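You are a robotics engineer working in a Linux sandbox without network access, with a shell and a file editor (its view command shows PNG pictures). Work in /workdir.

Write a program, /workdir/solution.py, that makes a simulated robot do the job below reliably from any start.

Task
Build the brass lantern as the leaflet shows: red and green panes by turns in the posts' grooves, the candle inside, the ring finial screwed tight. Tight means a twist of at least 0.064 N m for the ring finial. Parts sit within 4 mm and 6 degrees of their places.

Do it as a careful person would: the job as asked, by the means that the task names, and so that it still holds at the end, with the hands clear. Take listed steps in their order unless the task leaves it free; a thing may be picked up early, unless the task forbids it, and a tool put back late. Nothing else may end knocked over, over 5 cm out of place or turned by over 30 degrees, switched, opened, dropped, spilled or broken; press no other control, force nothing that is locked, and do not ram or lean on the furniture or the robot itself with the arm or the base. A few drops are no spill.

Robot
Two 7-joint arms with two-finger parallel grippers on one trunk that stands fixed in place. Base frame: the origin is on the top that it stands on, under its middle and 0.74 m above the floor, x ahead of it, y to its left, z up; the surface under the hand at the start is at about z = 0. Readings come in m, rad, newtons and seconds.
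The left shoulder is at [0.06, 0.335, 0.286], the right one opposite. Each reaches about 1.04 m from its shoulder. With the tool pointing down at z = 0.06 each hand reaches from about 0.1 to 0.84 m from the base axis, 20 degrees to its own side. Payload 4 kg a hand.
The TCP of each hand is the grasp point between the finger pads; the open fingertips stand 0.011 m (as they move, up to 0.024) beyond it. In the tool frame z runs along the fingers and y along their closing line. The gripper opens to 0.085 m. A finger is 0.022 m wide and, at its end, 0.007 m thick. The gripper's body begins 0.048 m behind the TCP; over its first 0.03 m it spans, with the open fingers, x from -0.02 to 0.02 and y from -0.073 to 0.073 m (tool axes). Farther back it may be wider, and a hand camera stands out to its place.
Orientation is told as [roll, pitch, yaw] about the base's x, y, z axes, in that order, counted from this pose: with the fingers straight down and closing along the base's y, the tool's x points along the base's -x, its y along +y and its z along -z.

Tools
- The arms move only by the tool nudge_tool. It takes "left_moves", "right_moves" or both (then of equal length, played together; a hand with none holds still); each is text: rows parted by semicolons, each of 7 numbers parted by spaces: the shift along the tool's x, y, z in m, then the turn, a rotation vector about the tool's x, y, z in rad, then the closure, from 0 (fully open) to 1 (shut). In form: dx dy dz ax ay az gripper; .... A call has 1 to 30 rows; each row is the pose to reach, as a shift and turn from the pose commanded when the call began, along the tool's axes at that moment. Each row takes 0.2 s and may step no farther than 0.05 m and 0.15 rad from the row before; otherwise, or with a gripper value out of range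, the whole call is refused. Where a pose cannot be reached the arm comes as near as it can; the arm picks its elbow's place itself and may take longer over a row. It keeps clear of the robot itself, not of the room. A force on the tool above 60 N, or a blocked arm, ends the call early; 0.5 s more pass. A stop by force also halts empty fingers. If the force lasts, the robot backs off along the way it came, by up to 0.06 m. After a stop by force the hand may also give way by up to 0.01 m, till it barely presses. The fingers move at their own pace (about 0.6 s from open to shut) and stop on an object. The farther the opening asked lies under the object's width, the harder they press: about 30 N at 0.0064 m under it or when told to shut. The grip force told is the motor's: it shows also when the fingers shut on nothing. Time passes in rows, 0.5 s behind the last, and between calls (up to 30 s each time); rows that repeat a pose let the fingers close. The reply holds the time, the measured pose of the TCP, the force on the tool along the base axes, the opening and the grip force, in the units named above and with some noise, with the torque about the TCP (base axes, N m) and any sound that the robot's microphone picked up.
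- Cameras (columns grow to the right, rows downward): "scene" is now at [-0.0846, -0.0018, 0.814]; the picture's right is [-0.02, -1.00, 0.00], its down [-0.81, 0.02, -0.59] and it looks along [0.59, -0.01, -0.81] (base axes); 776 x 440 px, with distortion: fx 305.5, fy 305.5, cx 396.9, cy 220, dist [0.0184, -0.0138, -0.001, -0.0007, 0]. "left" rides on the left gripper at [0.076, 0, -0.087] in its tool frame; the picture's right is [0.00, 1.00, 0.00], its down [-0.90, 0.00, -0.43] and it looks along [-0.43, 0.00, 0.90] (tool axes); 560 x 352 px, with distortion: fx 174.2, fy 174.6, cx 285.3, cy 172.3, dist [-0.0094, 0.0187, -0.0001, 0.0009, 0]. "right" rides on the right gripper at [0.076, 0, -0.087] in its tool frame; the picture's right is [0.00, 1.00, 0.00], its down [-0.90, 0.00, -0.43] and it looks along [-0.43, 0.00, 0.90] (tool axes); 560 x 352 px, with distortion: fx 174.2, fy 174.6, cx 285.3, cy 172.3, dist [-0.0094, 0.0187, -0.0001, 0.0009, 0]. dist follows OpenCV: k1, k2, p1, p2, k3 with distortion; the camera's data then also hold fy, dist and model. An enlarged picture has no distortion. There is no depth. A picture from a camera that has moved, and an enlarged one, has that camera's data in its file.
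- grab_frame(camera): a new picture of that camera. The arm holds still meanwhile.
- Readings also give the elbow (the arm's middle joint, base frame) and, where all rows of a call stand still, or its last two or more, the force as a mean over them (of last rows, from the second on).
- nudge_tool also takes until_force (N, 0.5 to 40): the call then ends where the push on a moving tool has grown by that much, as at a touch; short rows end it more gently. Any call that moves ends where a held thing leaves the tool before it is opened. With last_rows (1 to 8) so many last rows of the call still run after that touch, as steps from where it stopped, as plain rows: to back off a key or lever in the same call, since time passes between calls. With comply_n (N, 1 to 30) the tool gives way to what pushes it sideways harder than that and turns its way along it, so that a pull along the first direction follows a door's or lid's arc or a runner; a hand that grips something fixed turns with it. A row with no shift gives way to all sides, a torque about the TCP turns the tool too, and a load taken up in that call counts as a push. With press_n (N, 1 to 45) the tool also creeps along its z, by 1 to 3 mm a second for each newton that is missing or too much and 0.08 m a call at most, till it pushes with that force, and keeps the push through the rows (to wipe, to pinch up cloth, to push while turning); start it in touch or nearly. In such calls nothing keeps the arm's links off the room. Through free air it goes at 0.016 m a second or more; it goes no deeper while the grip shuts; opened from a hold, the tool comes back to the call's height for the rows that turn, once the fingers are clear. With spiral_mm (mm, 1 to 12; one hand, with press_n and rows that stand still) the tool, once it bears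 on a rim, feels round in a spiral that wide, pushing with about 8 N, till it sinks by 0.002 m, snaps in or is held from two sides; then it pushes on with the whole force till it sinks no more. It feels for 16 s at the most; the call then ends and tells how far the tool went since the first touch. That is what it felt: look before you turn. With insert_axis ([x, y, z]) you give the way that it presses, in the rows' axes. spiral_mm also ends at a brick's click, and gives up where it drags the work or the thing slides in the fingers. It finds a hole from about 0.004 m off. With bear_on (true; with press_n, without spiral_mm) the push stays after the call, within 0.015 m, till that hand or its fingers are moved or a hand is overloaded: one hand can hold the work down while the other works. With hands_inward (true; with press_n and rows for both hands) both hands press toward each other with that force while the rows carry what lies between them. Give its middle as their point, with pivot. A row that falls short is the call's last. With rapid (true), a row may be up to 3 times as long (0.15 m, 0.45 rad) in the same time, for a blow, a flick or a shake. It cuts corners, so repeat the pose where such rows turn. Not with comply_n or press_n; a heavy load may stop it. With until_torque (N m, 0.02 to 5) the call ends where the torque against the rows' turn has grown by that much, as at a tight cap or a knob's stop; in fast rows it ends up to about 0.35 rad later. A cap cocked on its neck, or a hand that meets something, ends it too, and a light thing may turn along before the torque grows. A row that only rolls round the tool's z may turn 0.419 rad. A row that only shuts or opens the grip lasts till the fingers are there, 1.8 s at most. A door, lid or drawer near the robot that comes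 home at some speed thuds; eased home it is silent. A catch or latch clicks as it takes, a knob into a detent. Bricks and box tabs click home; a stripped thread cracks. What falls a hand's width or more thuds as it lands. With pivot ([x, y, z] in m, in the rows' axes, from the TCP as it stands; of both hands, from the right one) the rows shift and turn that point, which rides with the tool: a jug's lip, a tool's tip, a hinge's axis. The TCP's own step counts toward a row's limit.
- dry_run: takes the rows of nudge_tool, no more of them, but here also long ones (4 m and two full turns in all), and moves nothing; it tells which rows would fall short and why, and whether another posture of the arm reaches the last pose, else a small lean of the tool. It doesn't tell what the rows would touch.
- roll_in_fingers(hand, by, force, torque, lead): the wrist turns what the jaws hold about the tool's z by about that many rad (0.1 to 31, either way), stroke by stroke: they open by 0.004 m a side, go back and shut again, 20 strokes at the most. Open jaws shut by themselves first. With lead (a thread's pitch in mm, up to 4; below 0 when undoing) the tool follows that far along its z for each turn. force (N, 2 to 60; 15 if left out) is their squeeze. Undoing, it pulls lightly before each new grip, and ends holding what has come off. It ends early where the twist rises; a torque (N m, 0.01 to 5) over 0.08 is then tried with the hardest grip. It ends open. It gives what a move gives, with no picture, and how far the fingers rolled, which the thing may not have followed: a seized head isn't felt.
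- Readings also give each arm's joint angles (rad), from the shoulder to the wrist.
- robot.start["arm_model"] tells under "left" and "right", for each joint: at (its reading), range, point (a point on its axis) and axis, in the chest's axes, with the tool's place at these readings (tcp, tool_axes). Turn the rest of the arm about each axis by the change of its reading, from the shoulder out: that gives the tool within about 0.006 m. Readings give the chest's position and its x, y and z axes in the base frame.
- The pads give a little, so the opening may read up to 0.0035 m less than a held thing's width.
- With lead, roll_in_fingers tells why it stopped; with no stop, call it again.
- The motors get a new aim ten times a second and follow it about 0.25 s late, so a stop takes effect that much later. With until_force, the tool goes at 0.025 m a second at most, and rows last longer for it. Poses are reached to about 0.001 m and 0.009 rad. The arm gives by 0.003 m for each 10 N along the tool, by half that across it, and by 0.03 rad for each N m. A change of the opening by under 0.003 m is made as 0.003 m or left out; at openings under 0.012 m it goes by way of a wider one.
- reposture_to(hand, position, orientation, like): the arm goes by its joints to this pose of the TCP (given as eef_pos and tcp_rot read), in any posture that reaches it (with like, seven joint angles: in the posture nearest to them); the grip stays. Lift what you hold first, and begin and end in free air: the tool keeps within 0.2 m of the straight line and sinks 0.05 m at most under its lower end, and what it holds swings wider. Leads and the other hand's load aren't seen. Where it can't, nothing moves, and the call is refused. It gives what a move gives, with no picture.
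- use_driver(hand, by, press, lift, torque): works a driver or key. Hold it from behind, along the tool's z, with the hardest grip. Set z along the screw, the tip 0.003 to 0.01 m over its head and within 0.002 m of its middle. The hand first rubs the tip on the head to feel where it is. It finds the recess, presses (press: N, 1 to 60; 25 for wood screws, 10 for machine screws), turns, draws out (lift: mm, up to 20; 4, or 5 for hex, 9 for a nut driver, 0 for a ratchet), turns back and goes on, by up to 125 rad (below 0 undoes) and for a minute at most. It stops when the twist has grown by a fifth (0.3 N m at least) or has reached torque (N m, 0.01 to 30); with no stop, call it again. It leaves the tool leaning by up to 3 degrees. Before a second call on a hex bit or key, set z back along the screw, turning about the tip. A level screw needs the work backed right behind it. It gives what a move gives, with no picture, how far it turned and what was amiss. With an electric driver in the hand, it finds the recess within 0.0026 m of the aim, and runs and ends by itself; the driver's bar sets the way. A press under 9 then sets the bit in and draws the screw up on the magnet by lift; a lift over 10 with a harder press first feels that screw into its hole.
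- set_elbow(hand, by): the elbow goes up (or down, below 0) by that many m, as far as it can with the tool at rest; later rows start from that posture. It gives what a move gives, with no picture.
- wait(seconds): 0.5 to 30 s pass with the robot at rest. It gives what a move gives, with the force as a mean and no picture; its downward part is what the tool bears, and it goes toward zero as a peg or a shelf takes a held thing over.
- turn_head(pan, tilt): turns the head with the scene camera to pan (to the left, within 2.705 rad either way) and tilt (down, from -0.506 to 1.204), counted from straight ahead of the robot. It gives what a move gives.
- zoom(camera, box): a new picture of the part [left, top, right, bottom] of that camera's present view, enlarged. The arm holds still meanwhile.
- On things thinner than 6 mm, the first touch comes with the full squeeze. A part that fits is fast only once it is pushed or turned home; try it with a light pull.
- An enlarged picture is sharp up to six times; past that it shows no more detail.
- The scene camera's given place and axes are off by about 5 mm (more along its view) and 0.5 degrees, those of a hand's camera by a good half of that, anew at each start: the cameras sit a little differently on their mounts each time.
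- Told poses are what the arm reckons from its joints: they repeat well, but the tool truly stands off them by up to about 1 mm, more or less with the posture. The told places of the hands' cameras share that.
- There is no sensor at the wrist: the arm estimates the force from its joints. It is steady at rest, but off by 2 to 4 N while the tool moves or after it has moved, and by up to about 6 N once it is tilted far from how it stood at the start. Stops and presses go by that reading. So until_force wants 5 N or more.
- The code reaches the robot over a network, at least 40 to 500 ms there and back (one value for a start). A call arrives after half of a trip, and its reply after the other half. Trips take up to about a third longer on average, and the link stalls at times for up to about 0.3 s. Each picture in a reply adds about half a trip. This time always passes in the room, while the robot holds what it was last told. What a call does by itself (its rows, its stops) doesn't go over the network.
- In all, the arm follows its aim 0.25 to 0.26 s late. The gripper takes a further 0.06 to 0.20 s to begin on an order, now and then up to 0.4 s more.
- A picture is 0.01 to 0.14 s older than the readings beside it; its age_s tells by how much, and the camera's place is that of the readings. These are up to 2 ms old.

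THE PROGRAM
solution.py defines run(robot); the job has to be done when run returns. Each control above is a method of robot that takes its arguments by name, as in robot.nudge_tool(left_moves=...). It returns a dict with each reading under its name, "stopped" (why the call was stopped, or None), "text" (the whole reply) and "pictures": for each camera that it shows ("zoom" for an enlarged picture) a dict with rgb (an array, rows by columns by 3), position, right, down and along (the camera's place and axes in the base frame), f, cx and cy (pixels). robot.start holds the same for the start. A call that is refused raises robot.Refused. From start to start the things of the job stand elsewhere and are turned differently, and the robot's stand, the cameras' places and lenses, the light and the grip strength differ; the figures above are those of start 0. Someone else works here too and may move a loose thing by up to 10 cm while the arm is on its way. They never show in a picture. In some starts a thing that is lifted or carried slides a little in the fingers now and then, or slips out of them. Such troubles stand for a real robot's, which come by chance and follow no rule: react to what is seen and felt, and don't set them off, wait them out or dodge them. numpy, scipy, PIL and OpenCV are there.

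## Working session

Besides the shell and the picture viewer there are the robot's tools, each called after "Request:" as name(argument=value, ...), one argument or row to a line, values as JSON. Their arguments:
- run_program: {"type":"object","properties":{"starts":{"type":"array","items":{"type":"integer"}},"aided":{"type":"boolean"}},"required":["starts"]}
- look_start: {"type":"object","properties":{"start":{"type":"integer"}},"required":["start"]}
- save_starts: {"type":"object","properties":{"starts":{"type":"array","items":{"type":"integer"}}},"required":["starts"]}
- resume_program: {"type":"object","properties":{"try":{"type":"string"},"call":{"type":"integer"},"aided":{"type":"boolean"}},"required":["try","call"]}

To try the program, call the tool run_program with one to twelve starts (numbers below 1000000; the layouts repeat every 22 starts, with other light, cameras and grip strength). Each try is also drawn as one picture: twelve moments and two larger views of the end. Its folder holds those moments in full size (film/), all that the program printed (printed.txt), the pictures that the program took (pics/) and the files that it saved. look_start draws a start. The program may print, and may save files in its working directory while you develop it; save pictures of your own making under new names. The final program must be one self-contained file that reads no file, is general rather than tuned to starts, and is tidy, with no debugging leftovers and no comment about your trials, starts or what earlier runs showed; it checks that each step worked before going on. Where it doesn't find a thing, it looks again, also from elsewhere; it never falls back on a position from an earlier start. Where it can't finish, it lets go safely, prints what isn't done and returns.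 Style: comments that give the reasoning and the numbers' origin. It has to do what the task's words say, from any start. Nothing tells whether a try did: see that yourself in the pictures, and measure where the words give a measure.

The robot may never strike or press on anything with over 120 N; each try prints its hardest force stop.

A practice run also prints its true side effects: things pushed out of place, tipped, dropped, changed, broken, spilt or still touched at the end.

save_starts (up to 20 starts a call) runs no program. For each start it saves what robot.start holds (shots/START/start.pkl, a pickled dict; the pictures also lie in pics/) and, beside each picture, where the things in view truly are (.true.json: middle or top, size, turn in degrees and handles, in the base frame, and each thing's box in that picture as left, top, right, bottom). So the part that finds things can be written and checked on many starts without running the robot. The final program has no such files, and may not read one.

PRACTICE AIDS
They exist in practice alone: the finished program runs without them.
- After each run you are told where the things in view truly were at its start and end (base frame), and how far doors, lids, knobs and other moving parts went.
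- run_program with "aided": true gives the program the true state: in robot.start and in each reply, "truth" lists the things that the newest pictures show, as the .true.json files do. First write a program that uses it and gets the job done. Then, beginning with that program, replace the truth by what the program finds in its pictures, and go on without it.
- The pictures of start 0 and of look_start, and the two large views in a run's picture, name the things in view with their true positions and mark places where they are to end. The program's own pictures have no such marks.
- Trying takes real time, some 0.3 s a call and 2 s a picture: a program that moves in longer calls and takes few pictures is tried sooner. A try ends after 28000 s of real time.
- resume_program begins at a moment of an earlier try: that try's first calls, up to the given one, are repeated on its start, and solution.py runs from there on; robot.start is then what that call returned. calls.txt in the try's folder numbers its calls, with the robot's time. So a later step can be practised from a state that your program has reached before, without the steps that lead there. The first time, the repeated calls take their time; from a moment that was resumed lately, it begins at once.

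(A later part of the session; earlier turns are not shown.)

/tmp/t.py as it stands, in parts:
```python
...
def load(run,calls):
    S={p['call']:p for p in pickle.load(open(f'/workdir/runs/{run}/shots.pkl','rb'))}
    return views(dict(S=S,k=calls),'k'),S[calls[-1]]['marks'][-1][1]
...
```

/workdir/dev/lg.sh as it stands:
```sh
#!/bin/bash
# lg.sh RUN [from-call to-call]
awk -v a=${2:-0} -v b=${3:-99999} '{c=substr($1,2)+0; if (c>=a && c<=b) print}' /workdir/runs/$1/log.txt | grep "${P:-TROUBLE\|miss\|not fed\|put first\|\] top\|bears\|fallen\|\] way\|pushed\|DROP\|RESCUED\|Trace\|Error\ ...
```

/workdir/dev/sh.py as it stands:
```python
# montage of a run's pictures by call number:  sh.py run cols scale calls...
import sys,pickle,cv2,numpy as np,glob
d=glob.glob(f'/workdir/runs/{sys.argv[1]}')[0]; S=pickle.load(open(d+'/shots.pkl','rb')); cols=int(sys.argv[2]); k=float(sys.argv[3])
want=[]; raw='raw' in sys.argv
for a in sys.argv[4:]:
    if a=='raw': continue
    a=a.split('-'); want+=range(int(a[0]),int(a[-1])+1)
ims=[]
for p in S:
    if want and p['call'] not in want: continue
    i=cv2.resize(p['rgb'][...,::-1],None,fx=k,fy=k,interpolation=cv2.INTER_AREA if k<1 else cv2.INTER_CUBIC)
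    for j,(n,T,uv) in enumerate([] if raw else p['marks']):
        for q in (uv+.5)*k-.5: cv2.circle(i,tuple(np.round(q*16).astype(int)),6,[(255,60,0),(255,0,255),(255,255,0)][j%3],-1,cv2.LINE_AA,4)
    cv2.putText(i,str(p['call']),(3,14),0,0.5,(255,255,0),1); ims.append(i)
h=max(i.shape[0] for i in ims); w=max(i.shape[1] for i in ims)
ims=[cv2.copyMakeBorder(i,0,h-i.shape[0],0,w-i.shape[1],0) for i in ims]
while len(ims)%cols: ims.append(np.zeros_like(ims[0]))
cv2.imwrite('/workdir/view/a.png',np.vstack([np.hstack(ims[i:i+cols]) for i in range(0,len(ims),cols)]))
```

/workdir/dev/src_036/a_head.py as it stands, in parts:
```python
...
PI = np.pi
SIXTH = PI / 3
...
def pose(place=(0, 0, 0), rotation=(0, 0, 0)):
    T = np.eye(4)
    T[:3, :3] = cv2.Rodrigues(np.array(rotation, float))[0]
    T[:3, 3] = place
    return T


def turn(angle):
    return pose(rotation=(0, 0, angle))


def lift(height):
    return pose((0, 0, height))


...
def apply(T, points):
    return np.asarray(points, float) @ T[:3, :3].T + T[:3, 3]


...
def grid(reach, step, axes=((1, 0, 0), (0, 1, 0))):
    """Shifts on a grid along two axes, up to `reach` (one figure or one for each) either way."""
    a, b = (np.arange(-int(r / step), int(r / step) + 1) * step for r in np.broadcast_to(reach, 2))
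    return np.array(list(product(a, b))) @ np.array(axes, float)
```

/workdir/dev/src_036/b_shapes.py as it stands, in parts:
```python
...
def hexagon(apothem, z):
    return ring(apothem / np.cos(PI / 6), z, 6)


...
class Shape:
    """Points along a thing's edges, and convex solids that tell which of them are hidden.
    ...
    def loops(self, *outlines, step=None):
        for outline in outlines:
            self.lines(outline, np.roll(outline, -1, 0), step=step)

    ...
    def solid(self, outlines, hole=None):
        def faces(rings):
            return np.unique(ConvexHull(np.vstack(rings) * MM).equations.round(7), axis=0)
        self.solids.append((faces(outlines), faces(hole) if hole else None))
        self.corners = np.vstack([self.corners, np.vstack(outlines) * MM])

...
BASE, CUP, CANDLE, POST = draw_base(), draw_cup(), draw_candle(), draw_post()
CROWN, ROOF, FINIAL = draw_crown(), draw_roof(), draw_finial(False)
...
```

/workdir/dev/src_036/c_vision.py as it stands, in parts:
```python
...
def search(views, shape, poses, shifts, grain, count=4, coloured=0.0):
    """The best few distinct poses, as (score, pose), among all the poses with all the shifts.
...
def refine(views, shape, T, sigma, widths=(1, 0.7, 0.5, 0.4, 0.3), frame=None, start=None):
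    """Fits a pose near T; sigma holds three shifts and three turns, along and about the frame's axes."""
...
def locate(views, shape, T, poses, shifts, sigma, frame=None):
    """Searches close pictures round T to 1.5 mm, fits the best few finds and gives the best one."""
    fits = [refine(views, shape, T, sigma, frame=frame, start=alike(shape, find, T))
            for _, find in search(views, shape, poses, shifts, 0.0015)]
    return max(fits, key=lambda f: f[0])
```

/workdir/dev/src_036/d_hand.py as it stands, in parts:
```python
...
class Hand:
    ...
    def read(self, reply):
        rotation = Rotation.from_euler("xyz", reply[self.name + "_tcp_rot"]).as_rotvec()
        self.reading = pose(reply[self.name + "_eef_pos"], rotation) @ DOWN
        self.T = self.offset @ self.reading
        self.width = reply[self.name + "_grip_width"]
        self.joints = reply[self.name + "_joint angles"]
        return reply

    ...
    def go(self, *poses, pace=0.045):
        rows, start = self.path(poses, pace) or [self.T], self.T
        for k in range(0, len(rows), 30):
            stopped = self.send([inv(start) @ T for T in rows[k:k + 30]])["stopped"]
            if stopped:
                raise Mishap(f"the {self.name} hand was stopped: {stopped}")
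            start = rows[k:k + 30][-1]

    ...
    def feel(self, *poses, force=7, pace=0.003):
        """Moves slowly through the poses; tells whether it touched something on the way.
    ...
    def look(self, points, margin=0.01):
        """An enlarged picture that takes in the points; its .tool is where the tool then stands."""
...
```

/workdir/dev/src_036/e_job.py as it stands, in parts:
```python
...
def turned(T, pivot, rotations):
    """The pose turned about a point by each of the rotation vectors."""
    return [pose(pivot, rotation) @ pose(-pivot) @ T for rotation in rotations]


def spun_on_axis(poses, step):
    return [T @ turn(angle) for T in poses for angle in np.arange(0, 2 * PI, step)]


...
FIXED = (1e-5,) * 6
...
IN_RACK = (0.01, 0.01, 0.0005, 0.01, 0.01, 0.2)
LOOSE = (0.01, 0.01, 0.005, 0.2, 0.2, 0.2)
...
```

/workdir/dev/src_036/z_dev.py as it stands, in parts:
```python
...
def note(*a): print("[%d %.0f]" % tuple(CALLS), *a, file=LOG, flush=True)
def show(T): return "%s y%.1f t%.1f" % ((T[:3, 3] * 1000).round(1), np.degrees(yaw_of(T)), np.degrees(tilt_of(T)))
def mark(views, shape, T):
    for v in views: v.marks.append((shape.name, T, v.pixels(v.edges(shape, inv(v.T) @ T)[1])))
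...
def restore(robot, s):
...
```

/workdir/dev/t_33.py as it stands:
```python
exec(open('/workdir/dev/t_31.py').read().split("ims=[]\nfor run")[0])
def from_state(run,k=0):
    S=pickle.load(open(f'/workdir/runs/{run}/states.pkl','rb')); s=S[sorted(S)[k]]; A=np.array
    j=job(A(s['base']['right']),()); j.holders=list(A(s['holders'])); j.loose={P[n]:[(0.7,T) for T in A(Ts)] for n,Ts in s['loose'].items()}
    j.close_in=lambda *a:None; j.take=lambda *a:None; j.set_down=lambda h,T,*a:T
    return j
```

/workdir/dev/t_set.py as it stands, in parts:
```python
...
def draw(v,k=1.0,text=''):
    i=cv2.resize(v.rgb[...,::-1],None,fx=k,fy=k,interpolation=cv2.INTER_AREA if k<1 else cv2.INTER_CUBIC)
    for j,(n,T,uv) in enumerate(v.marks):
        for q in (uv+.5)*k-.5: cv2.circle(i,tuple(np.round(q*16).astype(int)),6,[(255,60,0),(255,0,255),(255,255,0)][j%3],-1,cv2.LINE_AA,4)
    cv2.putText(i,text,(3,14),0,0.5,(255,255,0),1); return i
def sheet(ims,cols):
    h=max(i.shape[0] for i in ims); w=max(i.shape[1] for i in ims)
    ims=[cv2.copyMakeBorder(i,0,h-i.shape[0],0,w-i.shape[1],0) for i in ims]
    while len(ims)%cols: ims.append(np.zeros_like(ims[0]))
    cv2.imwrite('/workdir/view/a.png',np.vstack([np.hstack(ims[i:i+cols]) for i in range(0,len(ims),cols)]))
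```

```bash
cd /workdir; sed -n 1,45p dev/t_multi.py | cut -c1-220; cat > dev/t_37.py <<'EOF'
exec(open('/workdir/dev/t_33.py').read())
vs=load('037_start163',(124,)); v=vs[0]
for yaw in (-12,-8.5,-5,-2.5,0,2.5,5):
    T=pose((0.4015,-0.259,0.009))@turn(np.radians(yaw))
    s,U=refine(vs,POST,T,IN_RACK); s2,U2=refine(vs,POST,T,IN_RACK[:5]+(1e-4,)); print(yaw,round(s,3),show(U),round(s2,3),show(U2))
T=pose((0.397,-0.261,0.009))@turn(np.radians(-160))
for s,U in search(vs,POST,spun_on_axis([T],0.1),grid(0.012,0.0015),0.0015,8):
    r=refine(vs,POST,U,IN_RACK); print(round(s,3),show(U),round(r[0],3),show(r[1]))
EOF
python3 dev/t_37.py
```

```text
exec(open('/workdir/dev/t_set.py').read())
word=sys.argv[1]; only=sys.argv[2:]
P={p.name:p for p in (CUP_PART,CANDLE_PART,POST_PART,*PANE_PARTS,CROWN_PART,ROOF_PART,FINIAL_PART)}
def mock(s):
    j=Job.__new__(Job); hs=[]
    for n in ('left','right'):
        h=Hand.__new__(Hand); h.name=n; h.side=1 if n=='left' else -1; h.shoulder=np.array([0.06,0.335*h.side,0.286]); h.T=tool((0.5,0.3*h.side,0.3),PI); h.load=None; h.skyline=0.13; h.reaches=lambda *a:True; hs.append(h
    j.hands=j.left,j.right=hs; j.busy=getattr(j,s['hand']); j.pieces=leaflet(); j.base={h:s['base'] for h in hs}
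    j.loose={p:[(0.7,T) for T in s['others'].get(n,[])] for n,p in P.items()}; j.rejected=[]; j.tried=[]; j.holders=s['holders']; j.attempt=0
    if s['word']=='pane':
        for p in j.pieces[:8]: p.done=True
        j.loose[POST_PART]=[]
    return j
ims=[]; VERBOSE=False
for s in sets():
    if s['word']!=word or only and s['name'] not in only: continue
    vs=views(s,'wide'); t=time.time(); j=mock(s); j.look_round=lambda *a:vs
    parts=[POST_PART] if word=='post' else PANE_PARTS
    for p in j.pieces[:8]: p.done=False
    j.sort_out(*s['rack'][:2],parts); line=''
    for part in parts:
      for m,U in j.loose[part]:
        tr=[x for x in s['truth'] if word=='post' or x['name']==part.name]
        mid=apply(U,part.shape.middle); x=min(tr,key=lambda x:norm(mid-x['centre'])); d=norm(mid-x['centre'])*1000
        line+=' | %s%.2f d%.0f t%.0f/%d'%('' if d<6 else 'X ',m,d,np.degrees(tilt_of(U)),x['tilt'])
    print(s['name'],'t%.0f'%(time.time()-t),line,flush=True)
    pickle.dump({p.name:j.loose[p] for p in parts},open(f'/tmp/loose_{s["name"]}.pkl','wb'))
    ims+=[draw(v,0.8,s['name']) for v in vs]
pickle.dump(ims,open(f'/tmp/ims_{word}.pkl','wb'))
-12 0.49 [ 402.  -259.1    8.8] y-8.5 t0.3 0.409 [ 402.6 -259.     8.8] y-12.0 t0.5
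-8.5 0.485 [ 402.  -259.1    8.8] y-8.3 t0.3 0.483 [ 402.  -259.1    8.8] y-8.5 t0.3
-5 0.479 [ 402.  -259.1    8.8] y-8.0 t0.3 0.444 [ 401.6 -259.1    8.8] y-5.0 t0.2
-2.5 0.476 [ 401.9 -259.1    8.8] y-7.6 t0.2 0.454 [ 401.5 -259.     8.8] y-2.5 t0.3
0 0.474 [ 401.9 -259.1    8.8] y-7.2 t0.2 0.482 [ 401.4 -258.9    8.7] y0.0 t0.2
2.5 0.472 [ 401.9 -259.1    8.8] y-7.0 t0.2 0.44 [ 401.1 -258.9    8.8] y2.5 t0.3
5 0.47 [ 401.9 -259.1    8.8] y-6.8 t0.2 0.357 [ 400.7 -259.2    8.8] y5.0 t0.3
0.805 [ 401.5 -259.5    9. ] y0.4 t0.0 0.474 [ 401.9 -259.1    8.8] y-7.2 t0.2
0.754 [ 403.  -259.5    9. ] y-11.0 t0.0 0.489 [ 402.  -259.1    8.8] y-8.5 t0.3
0.729 [ 403. -261.    9.] y-22.5 t0.0 0.487 [ 402.1 -259.1    8.8] y-8.7 t0.3
0.676 [ 401.5 -258.     9. ] y-22.5 t0.0 0.319 [ 401.4 -258.6    9. ] y-24.4 t0.1
0.668 [ 403.  -262.5    9. ] y-11.0 t0.0 0.49 [ 402.  -259.1    8.8] y-8.5 t0.3
0.658 [ 401.5 -256.5    9. ] y0.4 t0.0 0.479 [ 401.9 -259.1    8.8] y-7.4 t0.2
0.644 [ 400.  -259.5    9. ] y11.9 t0.0 0.469 [ 401.4 -258.9    8.8] y-0.9 t0.3
0.621 [ 401.5 -255.     9. ] y-28.2 t0.0 0.352 [ 402.2 -255.6    9. ] y-18.3 t0.2
```

```bash
cd /workdir; cat dev/mk.py; cat dev/src/t_go.py; cat > dev/src/t_y.py <<'EOF'

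def run(robot):
    j = restore(robot, S); h = j.right; h.opening = 0; T0 = h.T
    def state(word):
        r = h.read(robot.wait(seconds=0.5)); note("X", word, r["right_ft_force"], r["right_ft_torque"]); h.look(apply(T0, (0, 0, 0.115)), 0.05)
    state("gripped")
    note("X touched", h.feel(lift(0.022) @ T0)); state("up 22")
    h.go(T0, pace=0.004); state("down")
    h.go(T0 @ turn(-np.radians(8.5))); state("untwisted"); T1 = h.T
    note("X touched", h.feel(lift(0.022) @ T1)); state("up 22")
    h.go(T1, pace=0.004); state("down")
    h.go(T1 @ turn(np.radians(12))); state("twisted 12"); T2 = h.T
    h.go(lift(0.04) @ T2); state("up 40 fast")
    h.go(T2, pace=0.004); state("down")
EOF
python3 dev/mk.py t_y.py S=037_start163:122 && dev/build.sh t_gen.py
```

```text
# mk.py extra.py name=run:call ... → writes dev/src/t_gen.py with the states as literals
import sys,pickle
out=''
for a in sys.argv[2:]:
    n,r=a.split('='); r,c=r.split(':'); out+=f"{n} = {pickle.load(open(f'/workdir/runs/{r}/states.pkl','rb'))[int(c)]!r}\n"
open('/workdir/dev/src/t_gen.py','w').write(out+open('/workdir/dev/src/'+sys.argv[1]).read())


def run(robot):
    j = restore(robot, S)
    j.slots = j.slots or [np.array(T) for n in ("red pane", "green pane") for T in S0["loose"][n]]
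    try:
        while any(p.part.racked for p in j.undone()): j.persist(j.place_next)
    except Trouble as e: print("GAVE UP", e)
    print(j.report())
```

Request:
resume_program(
  try="037_start163",
  call=127,
)

```text
start 163: the program ran to its end; ended at 300 s after 28 calls; force stops 0; side effects: lantern post is still touched; picture: runs/038_start163/film.png
truly, at the start (base frame, m): lantern base middle [0.424, -0.001, 0.013], turned 31.0 degrees; grooved post middle [0.401, -0.26, 0.067], turned 0.0 degrees; grooved post middle [0.401, -0.207, 0.067], turned 0.0 degrees; grooved post middle [0.4, -0.154, 0.067], turned 0.0 degrees; grooved post middle [0.457, -0.26, 0.067], turned 0.0 degrees; grooved post middle [0.457, -0.207, 0.067], turned 0.0 degrees; grooved post middle [0.456, -0.154, 0.067], turned 0.0 degrees; red pane middle [0.567, 0.237, 0.058], turned 91.0 degrees; green pane middle [0.497, 0.236, 0.058], turned 91.0 degrees; red pane middle [0.532, 0.237, 0.058], turned 91.0 degrees; green pane middle [0.427, 0.235, 0.058], turned 91.0 degrees; red pane middle [0.392, 0.235, 0.058], turned 91.0 degrees; green pane middle [0.462, 0.236, 0.058], turned 91.0 degrees; candle cup middle [0.533, -0.423, 0.014], turned -172.0 degrees; lantern candle middle [0.52, -0.237, 0.039], turned -168.0 degrees; lantern crown middle [0.547, 0.401, 0.022], turned -72.0 degrees
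truly, at the end (base frame, m): lantern base middle [0.424, -0.001, 0.013], turned 31.0 degrees; grooved post middle [0.402, -0.262, 0.071], turned -11.0 degrees; grooved post middle [0.413, -0.211, 0.067], turned -11.0 degrees; grooved post middle [0.423, -0.159, 0.067], turned -11.0 degrees; grooved post middle [0.457, -0.274, 0.067], turned -11.0 degrees; grooved post middle [0.468, -0.222, 0.067], turned -11.0 degrees; grooved post middle [0.478, -0.169, 0.067], turned -11.0 degrees; red pane middle [0.567, 0.237, 0.058], turned 91.0 degrees; green pane middle [0.497, 0.236, 0.058], turned 91.0 degrees; red pane middle [0.532, 0.237, 0.058], turned 91.0 degrees; green pane middle [0.427, 0.235, 0.058], turned 91.0 degrees; red pane middle [0.392, 0.235, 0.058], turned 91.0 degrees; green pane middle [0.462, 0.236, 0.058], turned 91.0 degrees; candle cup middle [0.424, 0.0, 0.026], turned -142.0 degrees; lantern candle middle [0.423, 0.0, 0.049], turned -138.0 degrees; lantern crown middle [0.547, 0.401, 0.022], turned -72.0 degrees
```

```bash
cd /workdir; P='\] X\|nudge' W=150 dev/lg.sh 038_start163; python3 dev/sh.py 038_start163 3 0.7 raw 0-99
```

```text
[3 271] X gripped [-0.3, -0.2, 0.8] [0.13, -0.4, 0.36]
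[5 273]    . nudge r [ 0.4008 -0.2605  0.1383] F [-0.4, -0.1, -0.9] M [-0.19, -0.16, 0.28] w 0.0161 q7 0.946 stopped in row 6 (right hand): the force 
[5 273] X touched True
[6 274] X up 22 [-0.5, -0.2, -0.9] [-0.18, -0.17, 0.3]
[8 276]    . nudge r [ 0.3995 -0.2605  0.1255] F [-0.6, 0.6, 1.6] M [-0.26, 0.29, 0.36] w 0.0161 q7 0.927  
[9 278] X down [-0.7, 0.5, 1.6] [-0.25, 0.29, 0.37]
[11 279]    . nudge r [ 0.4007 -0.261   0.1256] F [-1.4, 0.2, -1.7] M [-0.19, -0.07, 0.07] w 0.0156 q7 1.038  
[12 281] X untwisted [-0.8, -0.2, -1.2] [-0.25, -0.13, 0.09]
[14 284]    . nudge r [ 0.4003 -0.2613  0.1458] F [-0.6, 1.1, -6.8] M [-0.4, 0.4, 0.17] w 0.0161 q7 1.082  
[14 284] X touched False
[15 285] X up 22 [-0.6, 1.1, -6.7] [-0.4, 0.4, 0.18]
[17 287]    . nudge r [ 0.4005 -0.2611  0.1259] F [-3.4, 0.3, 2.3] M [-0.32, 0.0, 0.34] w 0.0156 q7 1.038  
[18 289] X down [-3.7, 0.1, 1.6] [-0.33, 0.05, 0.34]
[20 290]    . nudge r [ 0.4016 -0.2604  0.1266] F [0.2, -0.7, 1.3] M [-0.03, -0.12, 0.79] w 0.0161 q7 0.862  
[21 292] X twisted 12 [-0.7, -0.1, 1.0] [-0.04, -0.16, 0.69]
[23 293]    . nudge r [ 0.401  -0.2606  0.1665] F [-1.0, 0.0, -7.7] M [-0.11, 0.08, 0.09] w 0.0161 q7 0.93  
[24 295] X up 40 fast [-3.1, 0.9, -6.4] [-0.25, -0.08, 0.15]
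[26 298]    . nudge r [ 0.4024 -0.2609  0.1292] F [-1.6, 1.6, 1.1] M [-0.18, 0.2, 0.29] w 0.0156 q7 0.862  
[27 299] X down [-1.1, 0.8, 0.4] [-0.18, 0.08, 0.32]
```

View /workdir/view/a.png

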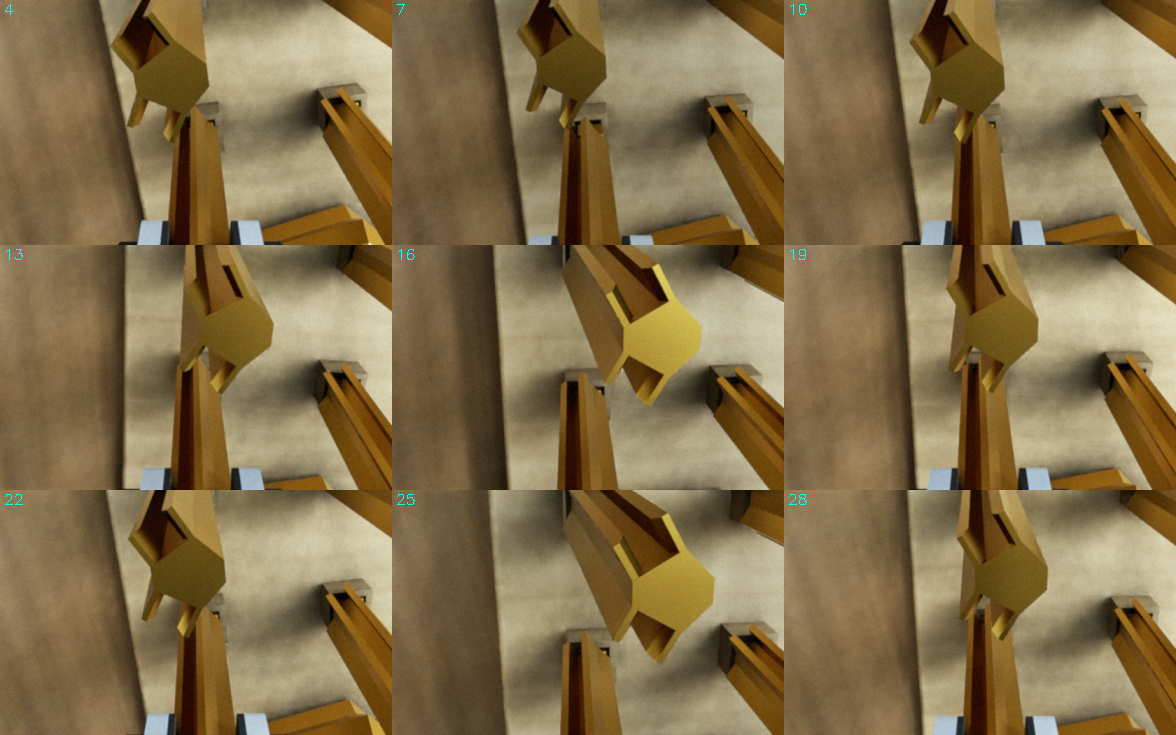

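```bash
cd /workdir; sed -n 1,135p dev/src/b_shapes.py; sed -n 184,206p dev/src/b_shapes.py; sed -n 256,294p dev/src/b_shapes.py; cat dev/ed.py; cat dev/t_set.py | cut -c1-200
```

```text
# ------------------------------------------------------------------------------------ shapes

def ring(radius, z, corners=16):
    a = np.arange(corners) * 2 * PI / corners
    return np.column_stack([radius * np.cos(a), radius * np.sin(a), np.full(corners, z)])


def hexagon(apothem, z):
    return ring(apothem / np.cos(PI / 6), z, 6)


def rectangle(half_x, half_y, z, x=0.0):
    return np.array([[x + half_x, half_y, z], [x - half_x, half_y, z],
                     [x - half_x, -half_y, z], [x + half_x, -half_y, z]], float)


def level(outline, z):
    return np.column_stack([outline, np.full(len(outline), z)])


class Shape:
    """Points along a thing's edges, and convex solids that tell which of them are hidden.

    It is drawn in mm. An edge point with a bulge lies on the axis of a round surface of that
    radius and stands for the surface's outline, wherever that is seen from.
    """

    def __init__(self, name="", colour="brass", step=2.0, period=2 * PI):
        self.name, self.colour, self.step = name, colour, step
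        self.period = period  # the least turn about z that leaves it alike; 0 for round things
        self.points, self.tangents = np.zeros((0, 3)), np.zeros((0, 3))
        self.bulges, self.solids, self.corners = np.zeros(0), [], np.zeros((0, 3))

    def add(self, points, tangents, bulge=0.0):
        self.points = np.vstack([self.points, points * MM])
        self.tangents = np.vstack([self.tangents, unit(np.broadcast_to(tangents, points.shape))])
        self.bulges = np.r_[self.bulges, np.full(len(points), bulge * MM)]

    def lines(self, starts, ends, bulge=0.0, step=None):
        for a, b in zip(np.array(starts, float), np.array(ends, float)):
            n = max(1, round(norm(b - a) / (step or self.step)))
            self.add(a + np.outer(np.arange(n) + 0.5, b - a) / n, b - a, bulge)

    def loops(self, *outlines, step=None):
        for outline in outlines:
            self.lines(outline, np.roll(outline, -1, 0), step=step)

    def circle(self, radius, z):
        points = ring(radius, z, round(2 * PI * radius / self.step))
        self.add(points, np.cross(UP, points))

    def barrel(self, radius, bottom, top):
        for side in (-radius, radius):
            self.lines([(0, 0, bottom)], [(0, 0, top)], side)

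    def solid(self, outlines, hole=None):
        def faces(rings):
            return np.unique(ConvexHull(np.vstack(rings) * MM).equations.round(7), axis=0)
        self.solids.append((faces(outlines), faces(hole) if hole else None))
        self.corners = np.vstack([self.corners, np.vstack(outlines) * MM])

    @property
    def middle(self):
        return (self.corners.min(0) + self.corners.max(0)) / 2

    @property
    def top(self):
        return UP * self.corners[:, 2].max()

    def outline(self, eye):
        """The edge points as they lie for an eye at that place."""
        if not self.bulges.any():
            return self.points
        side = np.cross(self.tangents, eye - self.points)
        distance = norm(side, axis=1, keepdims=True) + 1e-9
        side, bulges = side / distance, self.bulges[:, None]
        k = np.clip(bulges / distance, -0.99, 0.99)
        return self.points + bulges * (side * np.sqrt(1 - k * k) + np.cross(side, self.tangents) * k)

    def hides(self, points, eye):
        """Which of the points have one of the solids between them and the eye."""
        length = norm(eye - points, axis=1)
        rays = (eye - points) / length[:, None]

        def span(faces, grow):
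            slope = rays @ faces[:, :3].T
            slope[np.abs(slope) < 1e-9] = 1e-9
            t = (grow - points @ faces[:, :3].T - faces[:, 3]) / slope
            return (np.where(slope < 0, t, 0).max(1, initial=0),
                    np.minimum(np.where(slope > 0, t, np.inf).min(1), length))

        hidden = np.zeros(len(points), bool)
        for faces, hole in self.solids:
            # Solids shrink by 0.1 mm so as not to hide their own edges.
            enter, leave = span(faces, -1e-4)
            hit = leave > enter
            if hole is not None and hit.any():
                hole_enter, hole_leave = span(hole, 1e-4)
                hit &= (hole_enter > enter) | (hole_leave < leave)
            hidden |= hit
        return hidden

    def clearance(self, points):
        """About how near the nearest of the points comes to the solids; below 0 inside one."""
        return min((points @ faces[:, :3].T + faces[:, 3]).max(1).min() for faces, _ in self.solids)


# The parts' sizes were measured in close pictures, to about 0.3 mm. Each stands on its origin.

def draw_base():
    s = Shape("base", period=SIXTH)
    s.loops(hexagon(71.15, 7.6), hexagon(67.05, 12))
    s.solid([hexagon(71.15, 2), hexagon(71.15, 7.6), hexagon(67.05, 12)])
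    s.solid([hexagon(57.95, 12), hexagon(57.95, 25.8)], [hexagon(49.45, 0), hexagon(49.45, 40)])
    for k in range(6):
        corner, side = turn(k * SIXTH), turn((k + 0.5) * SIXTH)
        mouth, outside = ([apply(corner, rectangle(half, half, z, 62)) for z in heights]
                          for half, heights in ((5.6, (0, 26, 40)), (8.17, (12, 26))))
        s.loops(mouth[1])
        s.lines(outside[1][[1, 3, 3]], outside[1][[0, 2, 0]])
        s.solid(outside, mouth)
        for apothem in (57.95, 49.45):
            s.lines(apply(side, [(apothem, -20, 26)]), apply(side, [(apothem, 20, 26)]))
    s.circle(18.95, 20)
    s.circle(16.6, 20)
    s.solid([ring(18.95, 12), ring(18.95, 20)], [ring(16.9, 0), ring(16.9, 40)])
    return s


def draw_cup():
    s = Shape("cup", step=1.5, period=0)
    s.circle(15, 28.3)
    s.circle(12.1, 28.3)
    s.circle(15, 0.5)
    s.solid([ring(5, 0), ring(5, 13)])
    return s


def draw_pane(colour, close):
    """It is 50 wide along x, 3 thick and 100 tall, with its corners cut by 2.

    Close over it the camera sees it edge on. Then only the short edges at its corners tell
    where it is along its width, so they get many points.
    """
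    s = Shape(colour + " pane", colour, period=PI)
    plates = [rectangle(half, 1.5, z) for half, z in ((23, 0), (25, 2), (25, 98), (23, 100))]
    s.loops(plates[0], plates[3], step=1.5)
    for below, above in zip(plates, plates[1:]):
        s.lines(below, above, step=4)
    if close:
        for plate in (plates[1], plates[3]):
            ends = plate * (1, 0.6, 1)
            s.lines(ends[[0, 1]], ends[[3, 2]], step=0.06)
    s.solid(plates)
    return s


def draw_top(name, colour, outline, period):
    """Only the top of a thing, for things whose sides are too faint to find them by."""
    s = Shape(name, colour, period=period)
    s.loops(outline)
    s.solid([outline, outline - UP])
    return s


def finger_reach(opening):
    """How far the fingertips stand beyond the TCP: 11 mm when open, 24 mm when shut."""
    return 0.024 - 0.013 * (opening / 0.085) ** 2


@cache
def draw_fingers(opening_mm):
    """In the tool's frame: the pads and the links behind them."""
    s = Shape()
    tip, inner = finger_reach(opening_mm * MM) / MM, opening_mm / 2
    for side in (-1, 1):
        s.solid([rectangle(11, 3.5, z) + (0, side * (inner + 3.5), 0) for z in (tip - 38, tip)])
        s.solid([rectangle(14, half, z) + (0, side * (inner + 4 + half), 0)
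                 for half, z in ((4, tip - 30), (14, -48))])
    return s


def draw_wrist():
    """In the tool's frame: the gripper's body, the camera and the arm up to the wrist joint."""
    s = Shape()
    s.solid([rectangle(20, 73, z) for z in (-78, -48)])
    s.solid([ring(48, z) for z in (-350, -78)])
    s.solid([rectangle(33, 28, z, 73) for z in (-125, -70)])
    return s


BASE, CUP, CANDLE, POST = draw_base(), draw_cup(), draw_candle(), draw_post()
CROWN, ROOF, FINIAL = draw_crown(), draw_roof(), draw_finial(False)
ROD, MOUTH, HOLDER, WRIST = draw_rod(), draw_mouth(), draw_holder(), draw_wrist()
PANES = {colour: draw_pane(colour, True) for colour in ("red", "green")}

def edit(name, *pairs):
    p='/workdir/dev/src/'+name+'.py'; s=open(p).read()
    for old,new in zip(pairs[::2],pairs[1::2]):
        assert s.count(old)==1,(s.count(old),old[:70]); s=s.replace(old,new)
    open(p,'w').write(s)
import sys,pickle,glob,time,importlib.util,numpy as np,cv2,os
os.chdir('/tmp'); src=''.join(open(f'/workdir/dev/src/{n}.py').read() for n in ('a_head','b_shapes','c_vision','d_hand','e_job'))
exec(src)
np.set_printoptions(precision=3,suppress=True,linewidth=200)
def note(*a): print('   ',*a) if VERBOSE else None
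VERBOSE=True
def show(T): return "%s y%.1f t%.1f" % ((T[:3, 3] * 1000).round(1), np.degrees(yaw_of(T)), np.degrees(tilt_of(T)))
def mark(views, shape, T):
    for v in views: v.marks.append((shape.name, T, v.pixels(v.edges(shape, inv(v.T) @ T)[1])))
def sets(pat='028_*'):
    for d in sorted(glob.glob('/workdir/runs/'+pat)):
        S={p['call']:p for p in pickle.load(open(d+'/shots.pkl','rb'))}
        for k,s in enumerate(pickle.load(open(d+'/sets.pkl','rb'))):
            s['name']=d.split('start')[1]+'.'+str(k); s['S']=S; yield s
def views(s,key):
    out=[]
    for c in s[key]:
        p=s['S'][c]; v=View(p,p['fix']); v.tool=p['tool']; v.blockers=[(draw_fingers(round(p['width']/MM)),v.tool)]; v.marks=[]; out.append(v)
    return out
def draw(v,k=1.0,text=''):
    i=cv2.resize(v.rgb[...,::-1],None,fx=k,fy=k,interpolation=cv2.INTER_AREA if k<1 else cv2.INTER_CUBIC)
    for j,(n,T,uv) in enumerate(v.marks):
        for q in (uv+.5)*k-.5: cv2.circle(i,tuple(np.round(q*16).astype(int)),6,[(255,60,0),(255,0,255),(255,255,0)][j%3],-1,cv2.LINE_AA,4)
    cv2.putText(i,text,(3,14),0,0.5,(255,255,0),1); return i
def sheet(ims,cols):
    h=max(i.shape[0] for i in ims); w=max(i.shape[1] for i in ims)
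    ims=[cv2.copyMakeBorder(i,0,h-i.shape[0],0,w-i.shape[1],0) for i in ims]
    while len(ims)%cols: ims.append(np.zeros_like(ims[0]))
    cv2.imwrite('/workdir/view/a.png',np.vstack([np.hstack(ims[i:i+cols]) for i in range(0,len(ims),cols)]))
```

```bash
cd /workdir; cat > dev/t_37b.py <<'EOF'
exec(open('/workdir/dev/t_33.py').read())
def under(a=63.5,b=63,z=12,h=30,o=65.5):
    s = Shape("crown", step=3, period=SIXTH)
    s.loops(hexagon(o,0),hexagon(a,0),hexagon(b,z),hexagon(h,z))
    s.solid([hexagon(o, 0), hexagon(64.7, 14)], [hexagon(a, -5), hexagon(b, 20)])
    s.solid([hexagon(64.7, z), hexagon(64.7, 14)], [hexagon(h, -5), hexagon(h, 40)])
    return s
vs=load('037_start159',(401,367,387,389,397,399))
T=pose((0.419,0.044,0.0273))@turn(np.radians(47))@pose(rotation=(PI,0,0))
s=under()
sc,U=locate(vs,s,T,turned(T,T[:3,3],grid(0.1,0.05)),grid(0.006,0.0015),LOOSE); print(sc,show(U))
sc,U=refine(vs,s,U,LOOSE,(2,1.4,1,0.7,0.5,0.4)); print(sc,show(U))
for name,vals in (('a',np.arange(61,65.1,0.5)),('b',np.arange(60,65.1,0.5)),('z',np.arange(8,14,0.5)),('h',np.arange(28,32,0.5)),('o',np.arange(64,67,0.5))):
    print(name,[(float(v),round(float(refine(vs[:2],under(**{name:v}),U,FIXED,(0.4,))[0]),2)) for v in vals])
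mark(vs,s,U)
sheet([draw(vs[0],2),draw(vs[3],2)],1)
EOF
python3 dev/t_37b.py
```

```text
0.432230948643186 [414.4  45.9  30.8] y45.2 t163.6
0.46341916299672237 [415.3  48.5  34.9] y45.1 t160.4
a [(61.0, 0.34), (61.5, 0.33), (62.0, 0.32), (62.5, 0.35), (63.0, 0.42), (63.5, 0.39), (64.0, 0.38), (64.5, 0.38), (65.0, 0.39)]
b [(60.0, 0.35), (60.5, 0.33), (61.0, 0.33), (61.5, 0.35), (62.0, 0.38), (62.5, 0.41), (63.0, 0.39), (63.5, 0.38), (64.0, 0.39), (64.5, 0.39), (65.0, 0.39)]
z [(8.0, 0.35), (8.5, 0.36), (9.0, 0.37), (9.5, 0.38), (10.0, 0.39), (10.5, 0.4), (11.0, 0.39), (11.5, 0.4), (12.0, 0.39), (12.5, 0.39), (13.0, 0.38), (13.5, 0.37)]
h [(28.0, 0.32), (28.5, 0.32), (29.0, 0.34), (29.5, 0.36), (30.0, 0.39), (30.5, 0.4), (31.0, 0.38), (31.5, 0.35)]
o [(64.0, 0.36), (64.5, 0.36), (65.0, 0.37), (65.5, 0.39), (66.0, 0.43), (66.5, 0.42)]
```

View /workdir/view/a.png

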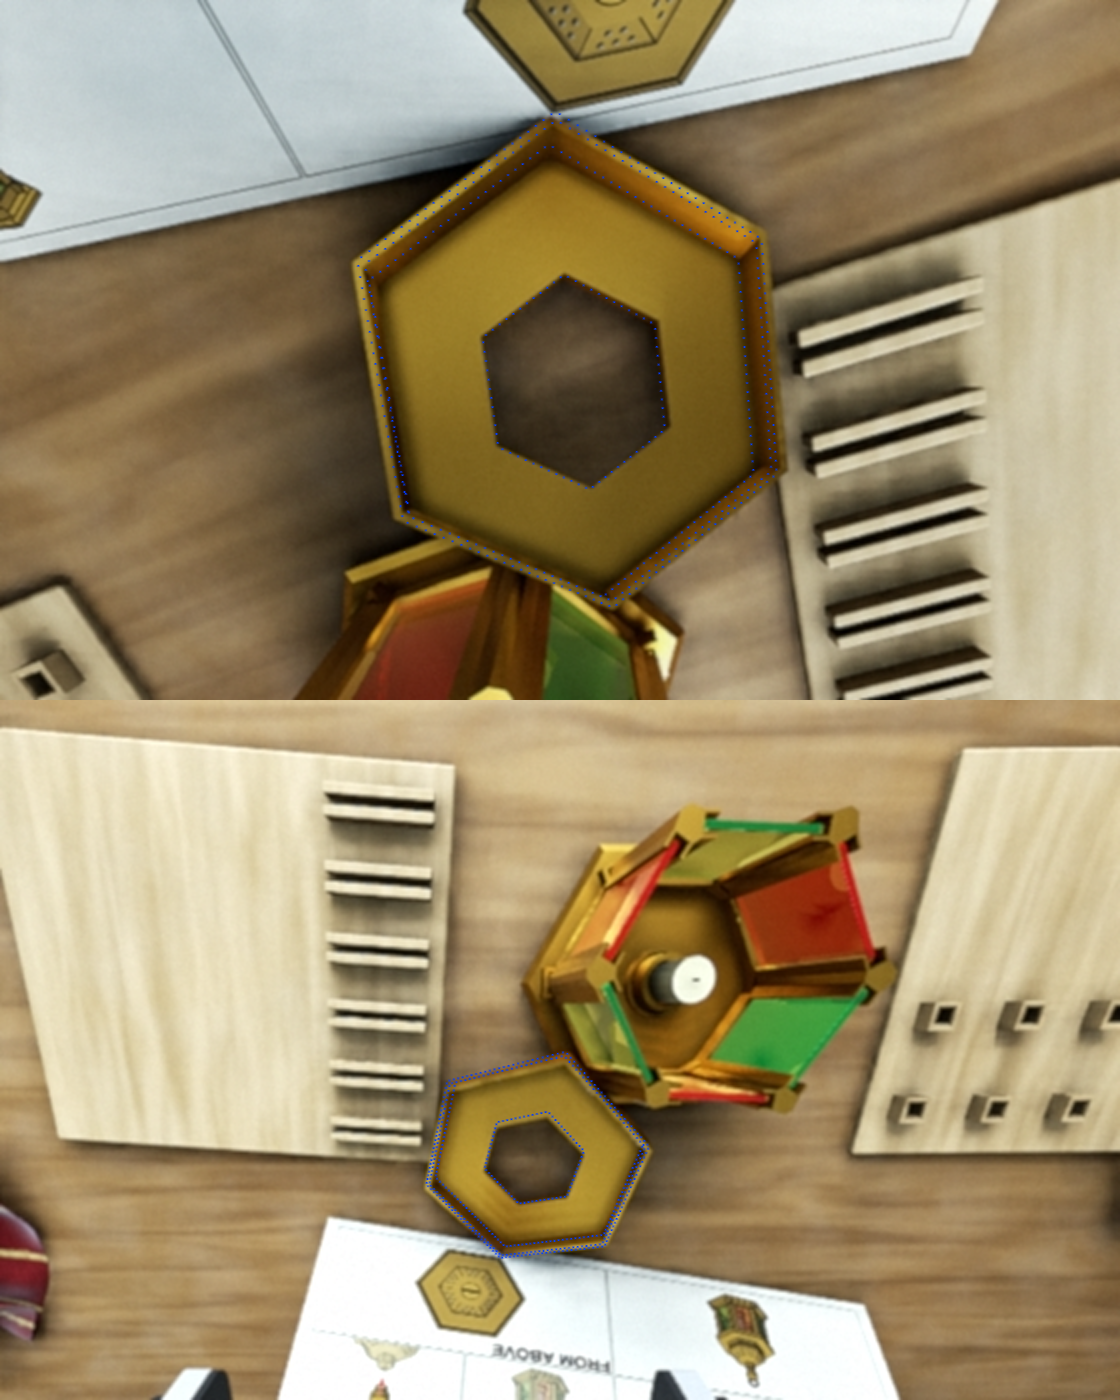

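```bash
cd /workdir; cat > dev/t_37b.py <<'EOF'
exec(open('/workdir/dev/t_33.py').read())
def under(a=63,b=62.5,z=11,h=30,o=65.5):
    s = Shape("crown", step=3, period=SIXTH)
    s.loops(hexagon(o,0),hexagon(a,0),hexagon(b,z),hexagon(h,z))
    s.solid([hexagon(o, 0), hexagon(64.7, 14)], [hexagon(a, 0), hexagon(b, z),hexagon(a,-5),hexagon(b,20)])
    s.solid([hexagon(64.7, z), hexagon(64.7, 14)], [hexagon(h, -5), hexagon(h, 40)])
    return s
vs=load('037_start159',(401,367,387,389,397,399))
T=pose((0.419,0.044,0.027))@turn(np.radians(45))@pose(rotation=(PI,0,0))@lift(-0.0136)
s=under()
for _,U in search(vs,s,[lift(h)@V for h in (-0.003,0,0.003) for V in turned(T,apply(T,CROWN.middle),grid(0.6,0.05))],grid(0.006,0.002),0.002,4):
    sc,U=refine(vs,s,U,LOOSE,(2,1.4,1,0.7,0.5,0.4)); print(sc,show(U),apply(U,CROWN.middle),U[:3,2])
P=dict(a=63,b=62.5,z=11,h=30,o=65.5)
for it in range(3):
  for name in P:
    vals=P[name]+np.arange(-2,2.1,0.4); sc=[refine(vs[:2],under(**{**P,name:v}),U,FIXED,(0.4,0.3))[0] for v in vals]; P[name]=round(float(vals[np.argmax(sc)]),1)
  s=under(**P); sc,U=refine(vs,s,U,LOOSE,(1,0.7,0.5,0.4)); print(P,sc,show(U))
mark(vs,s,U)
sheet([draw(vs[0],2)],1)
EOF
python3 dev/t_37b.py
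```

```text
0.5656865192710187 [413.5  47.8  39. ] y46.6 t159.5 [0.417 0.045 0.026] [ 0.257 -0.238 -0.937]
0.5651054417660389 [413.5  47.8  39.1] y46.6 t159.5 [0.417 0.045 0.026] [ 0.257 -0.239 -0.936]
0.5653237075256803 [413.5  47.8  39. ] y46.6 t159.5 [0.417 0.045 0.026] [ 0.256 -0.238 -0.937]
0.5652577921795032 [413.5  47.8  39. ] y46.6 t159.5 [0.417 0.045 0.026] [ 0.256 -0.239 -0.937]
{'a': 63.0, 'b': 63.3, 'z': 11.0, 'h': 30.0, 'o': 65.9} 0.5998795880476424 [413.5  47.9  38.7] y46.7 t159.0
{'a': 63.0, 'b': 63.7, 'z': 11.0, 'h': 30.0, 'o': 65.9} 0.5991431478030679 [413.5  47.9  38.6] y46.7 t159.0
{'a': 63.0, 'b': 63.7, 'z': 11.0, 'h': 30.0, 'o': 65.9} 0.5988913883965689 [413.5  47.9  38.6] y46.7 t159.0
```

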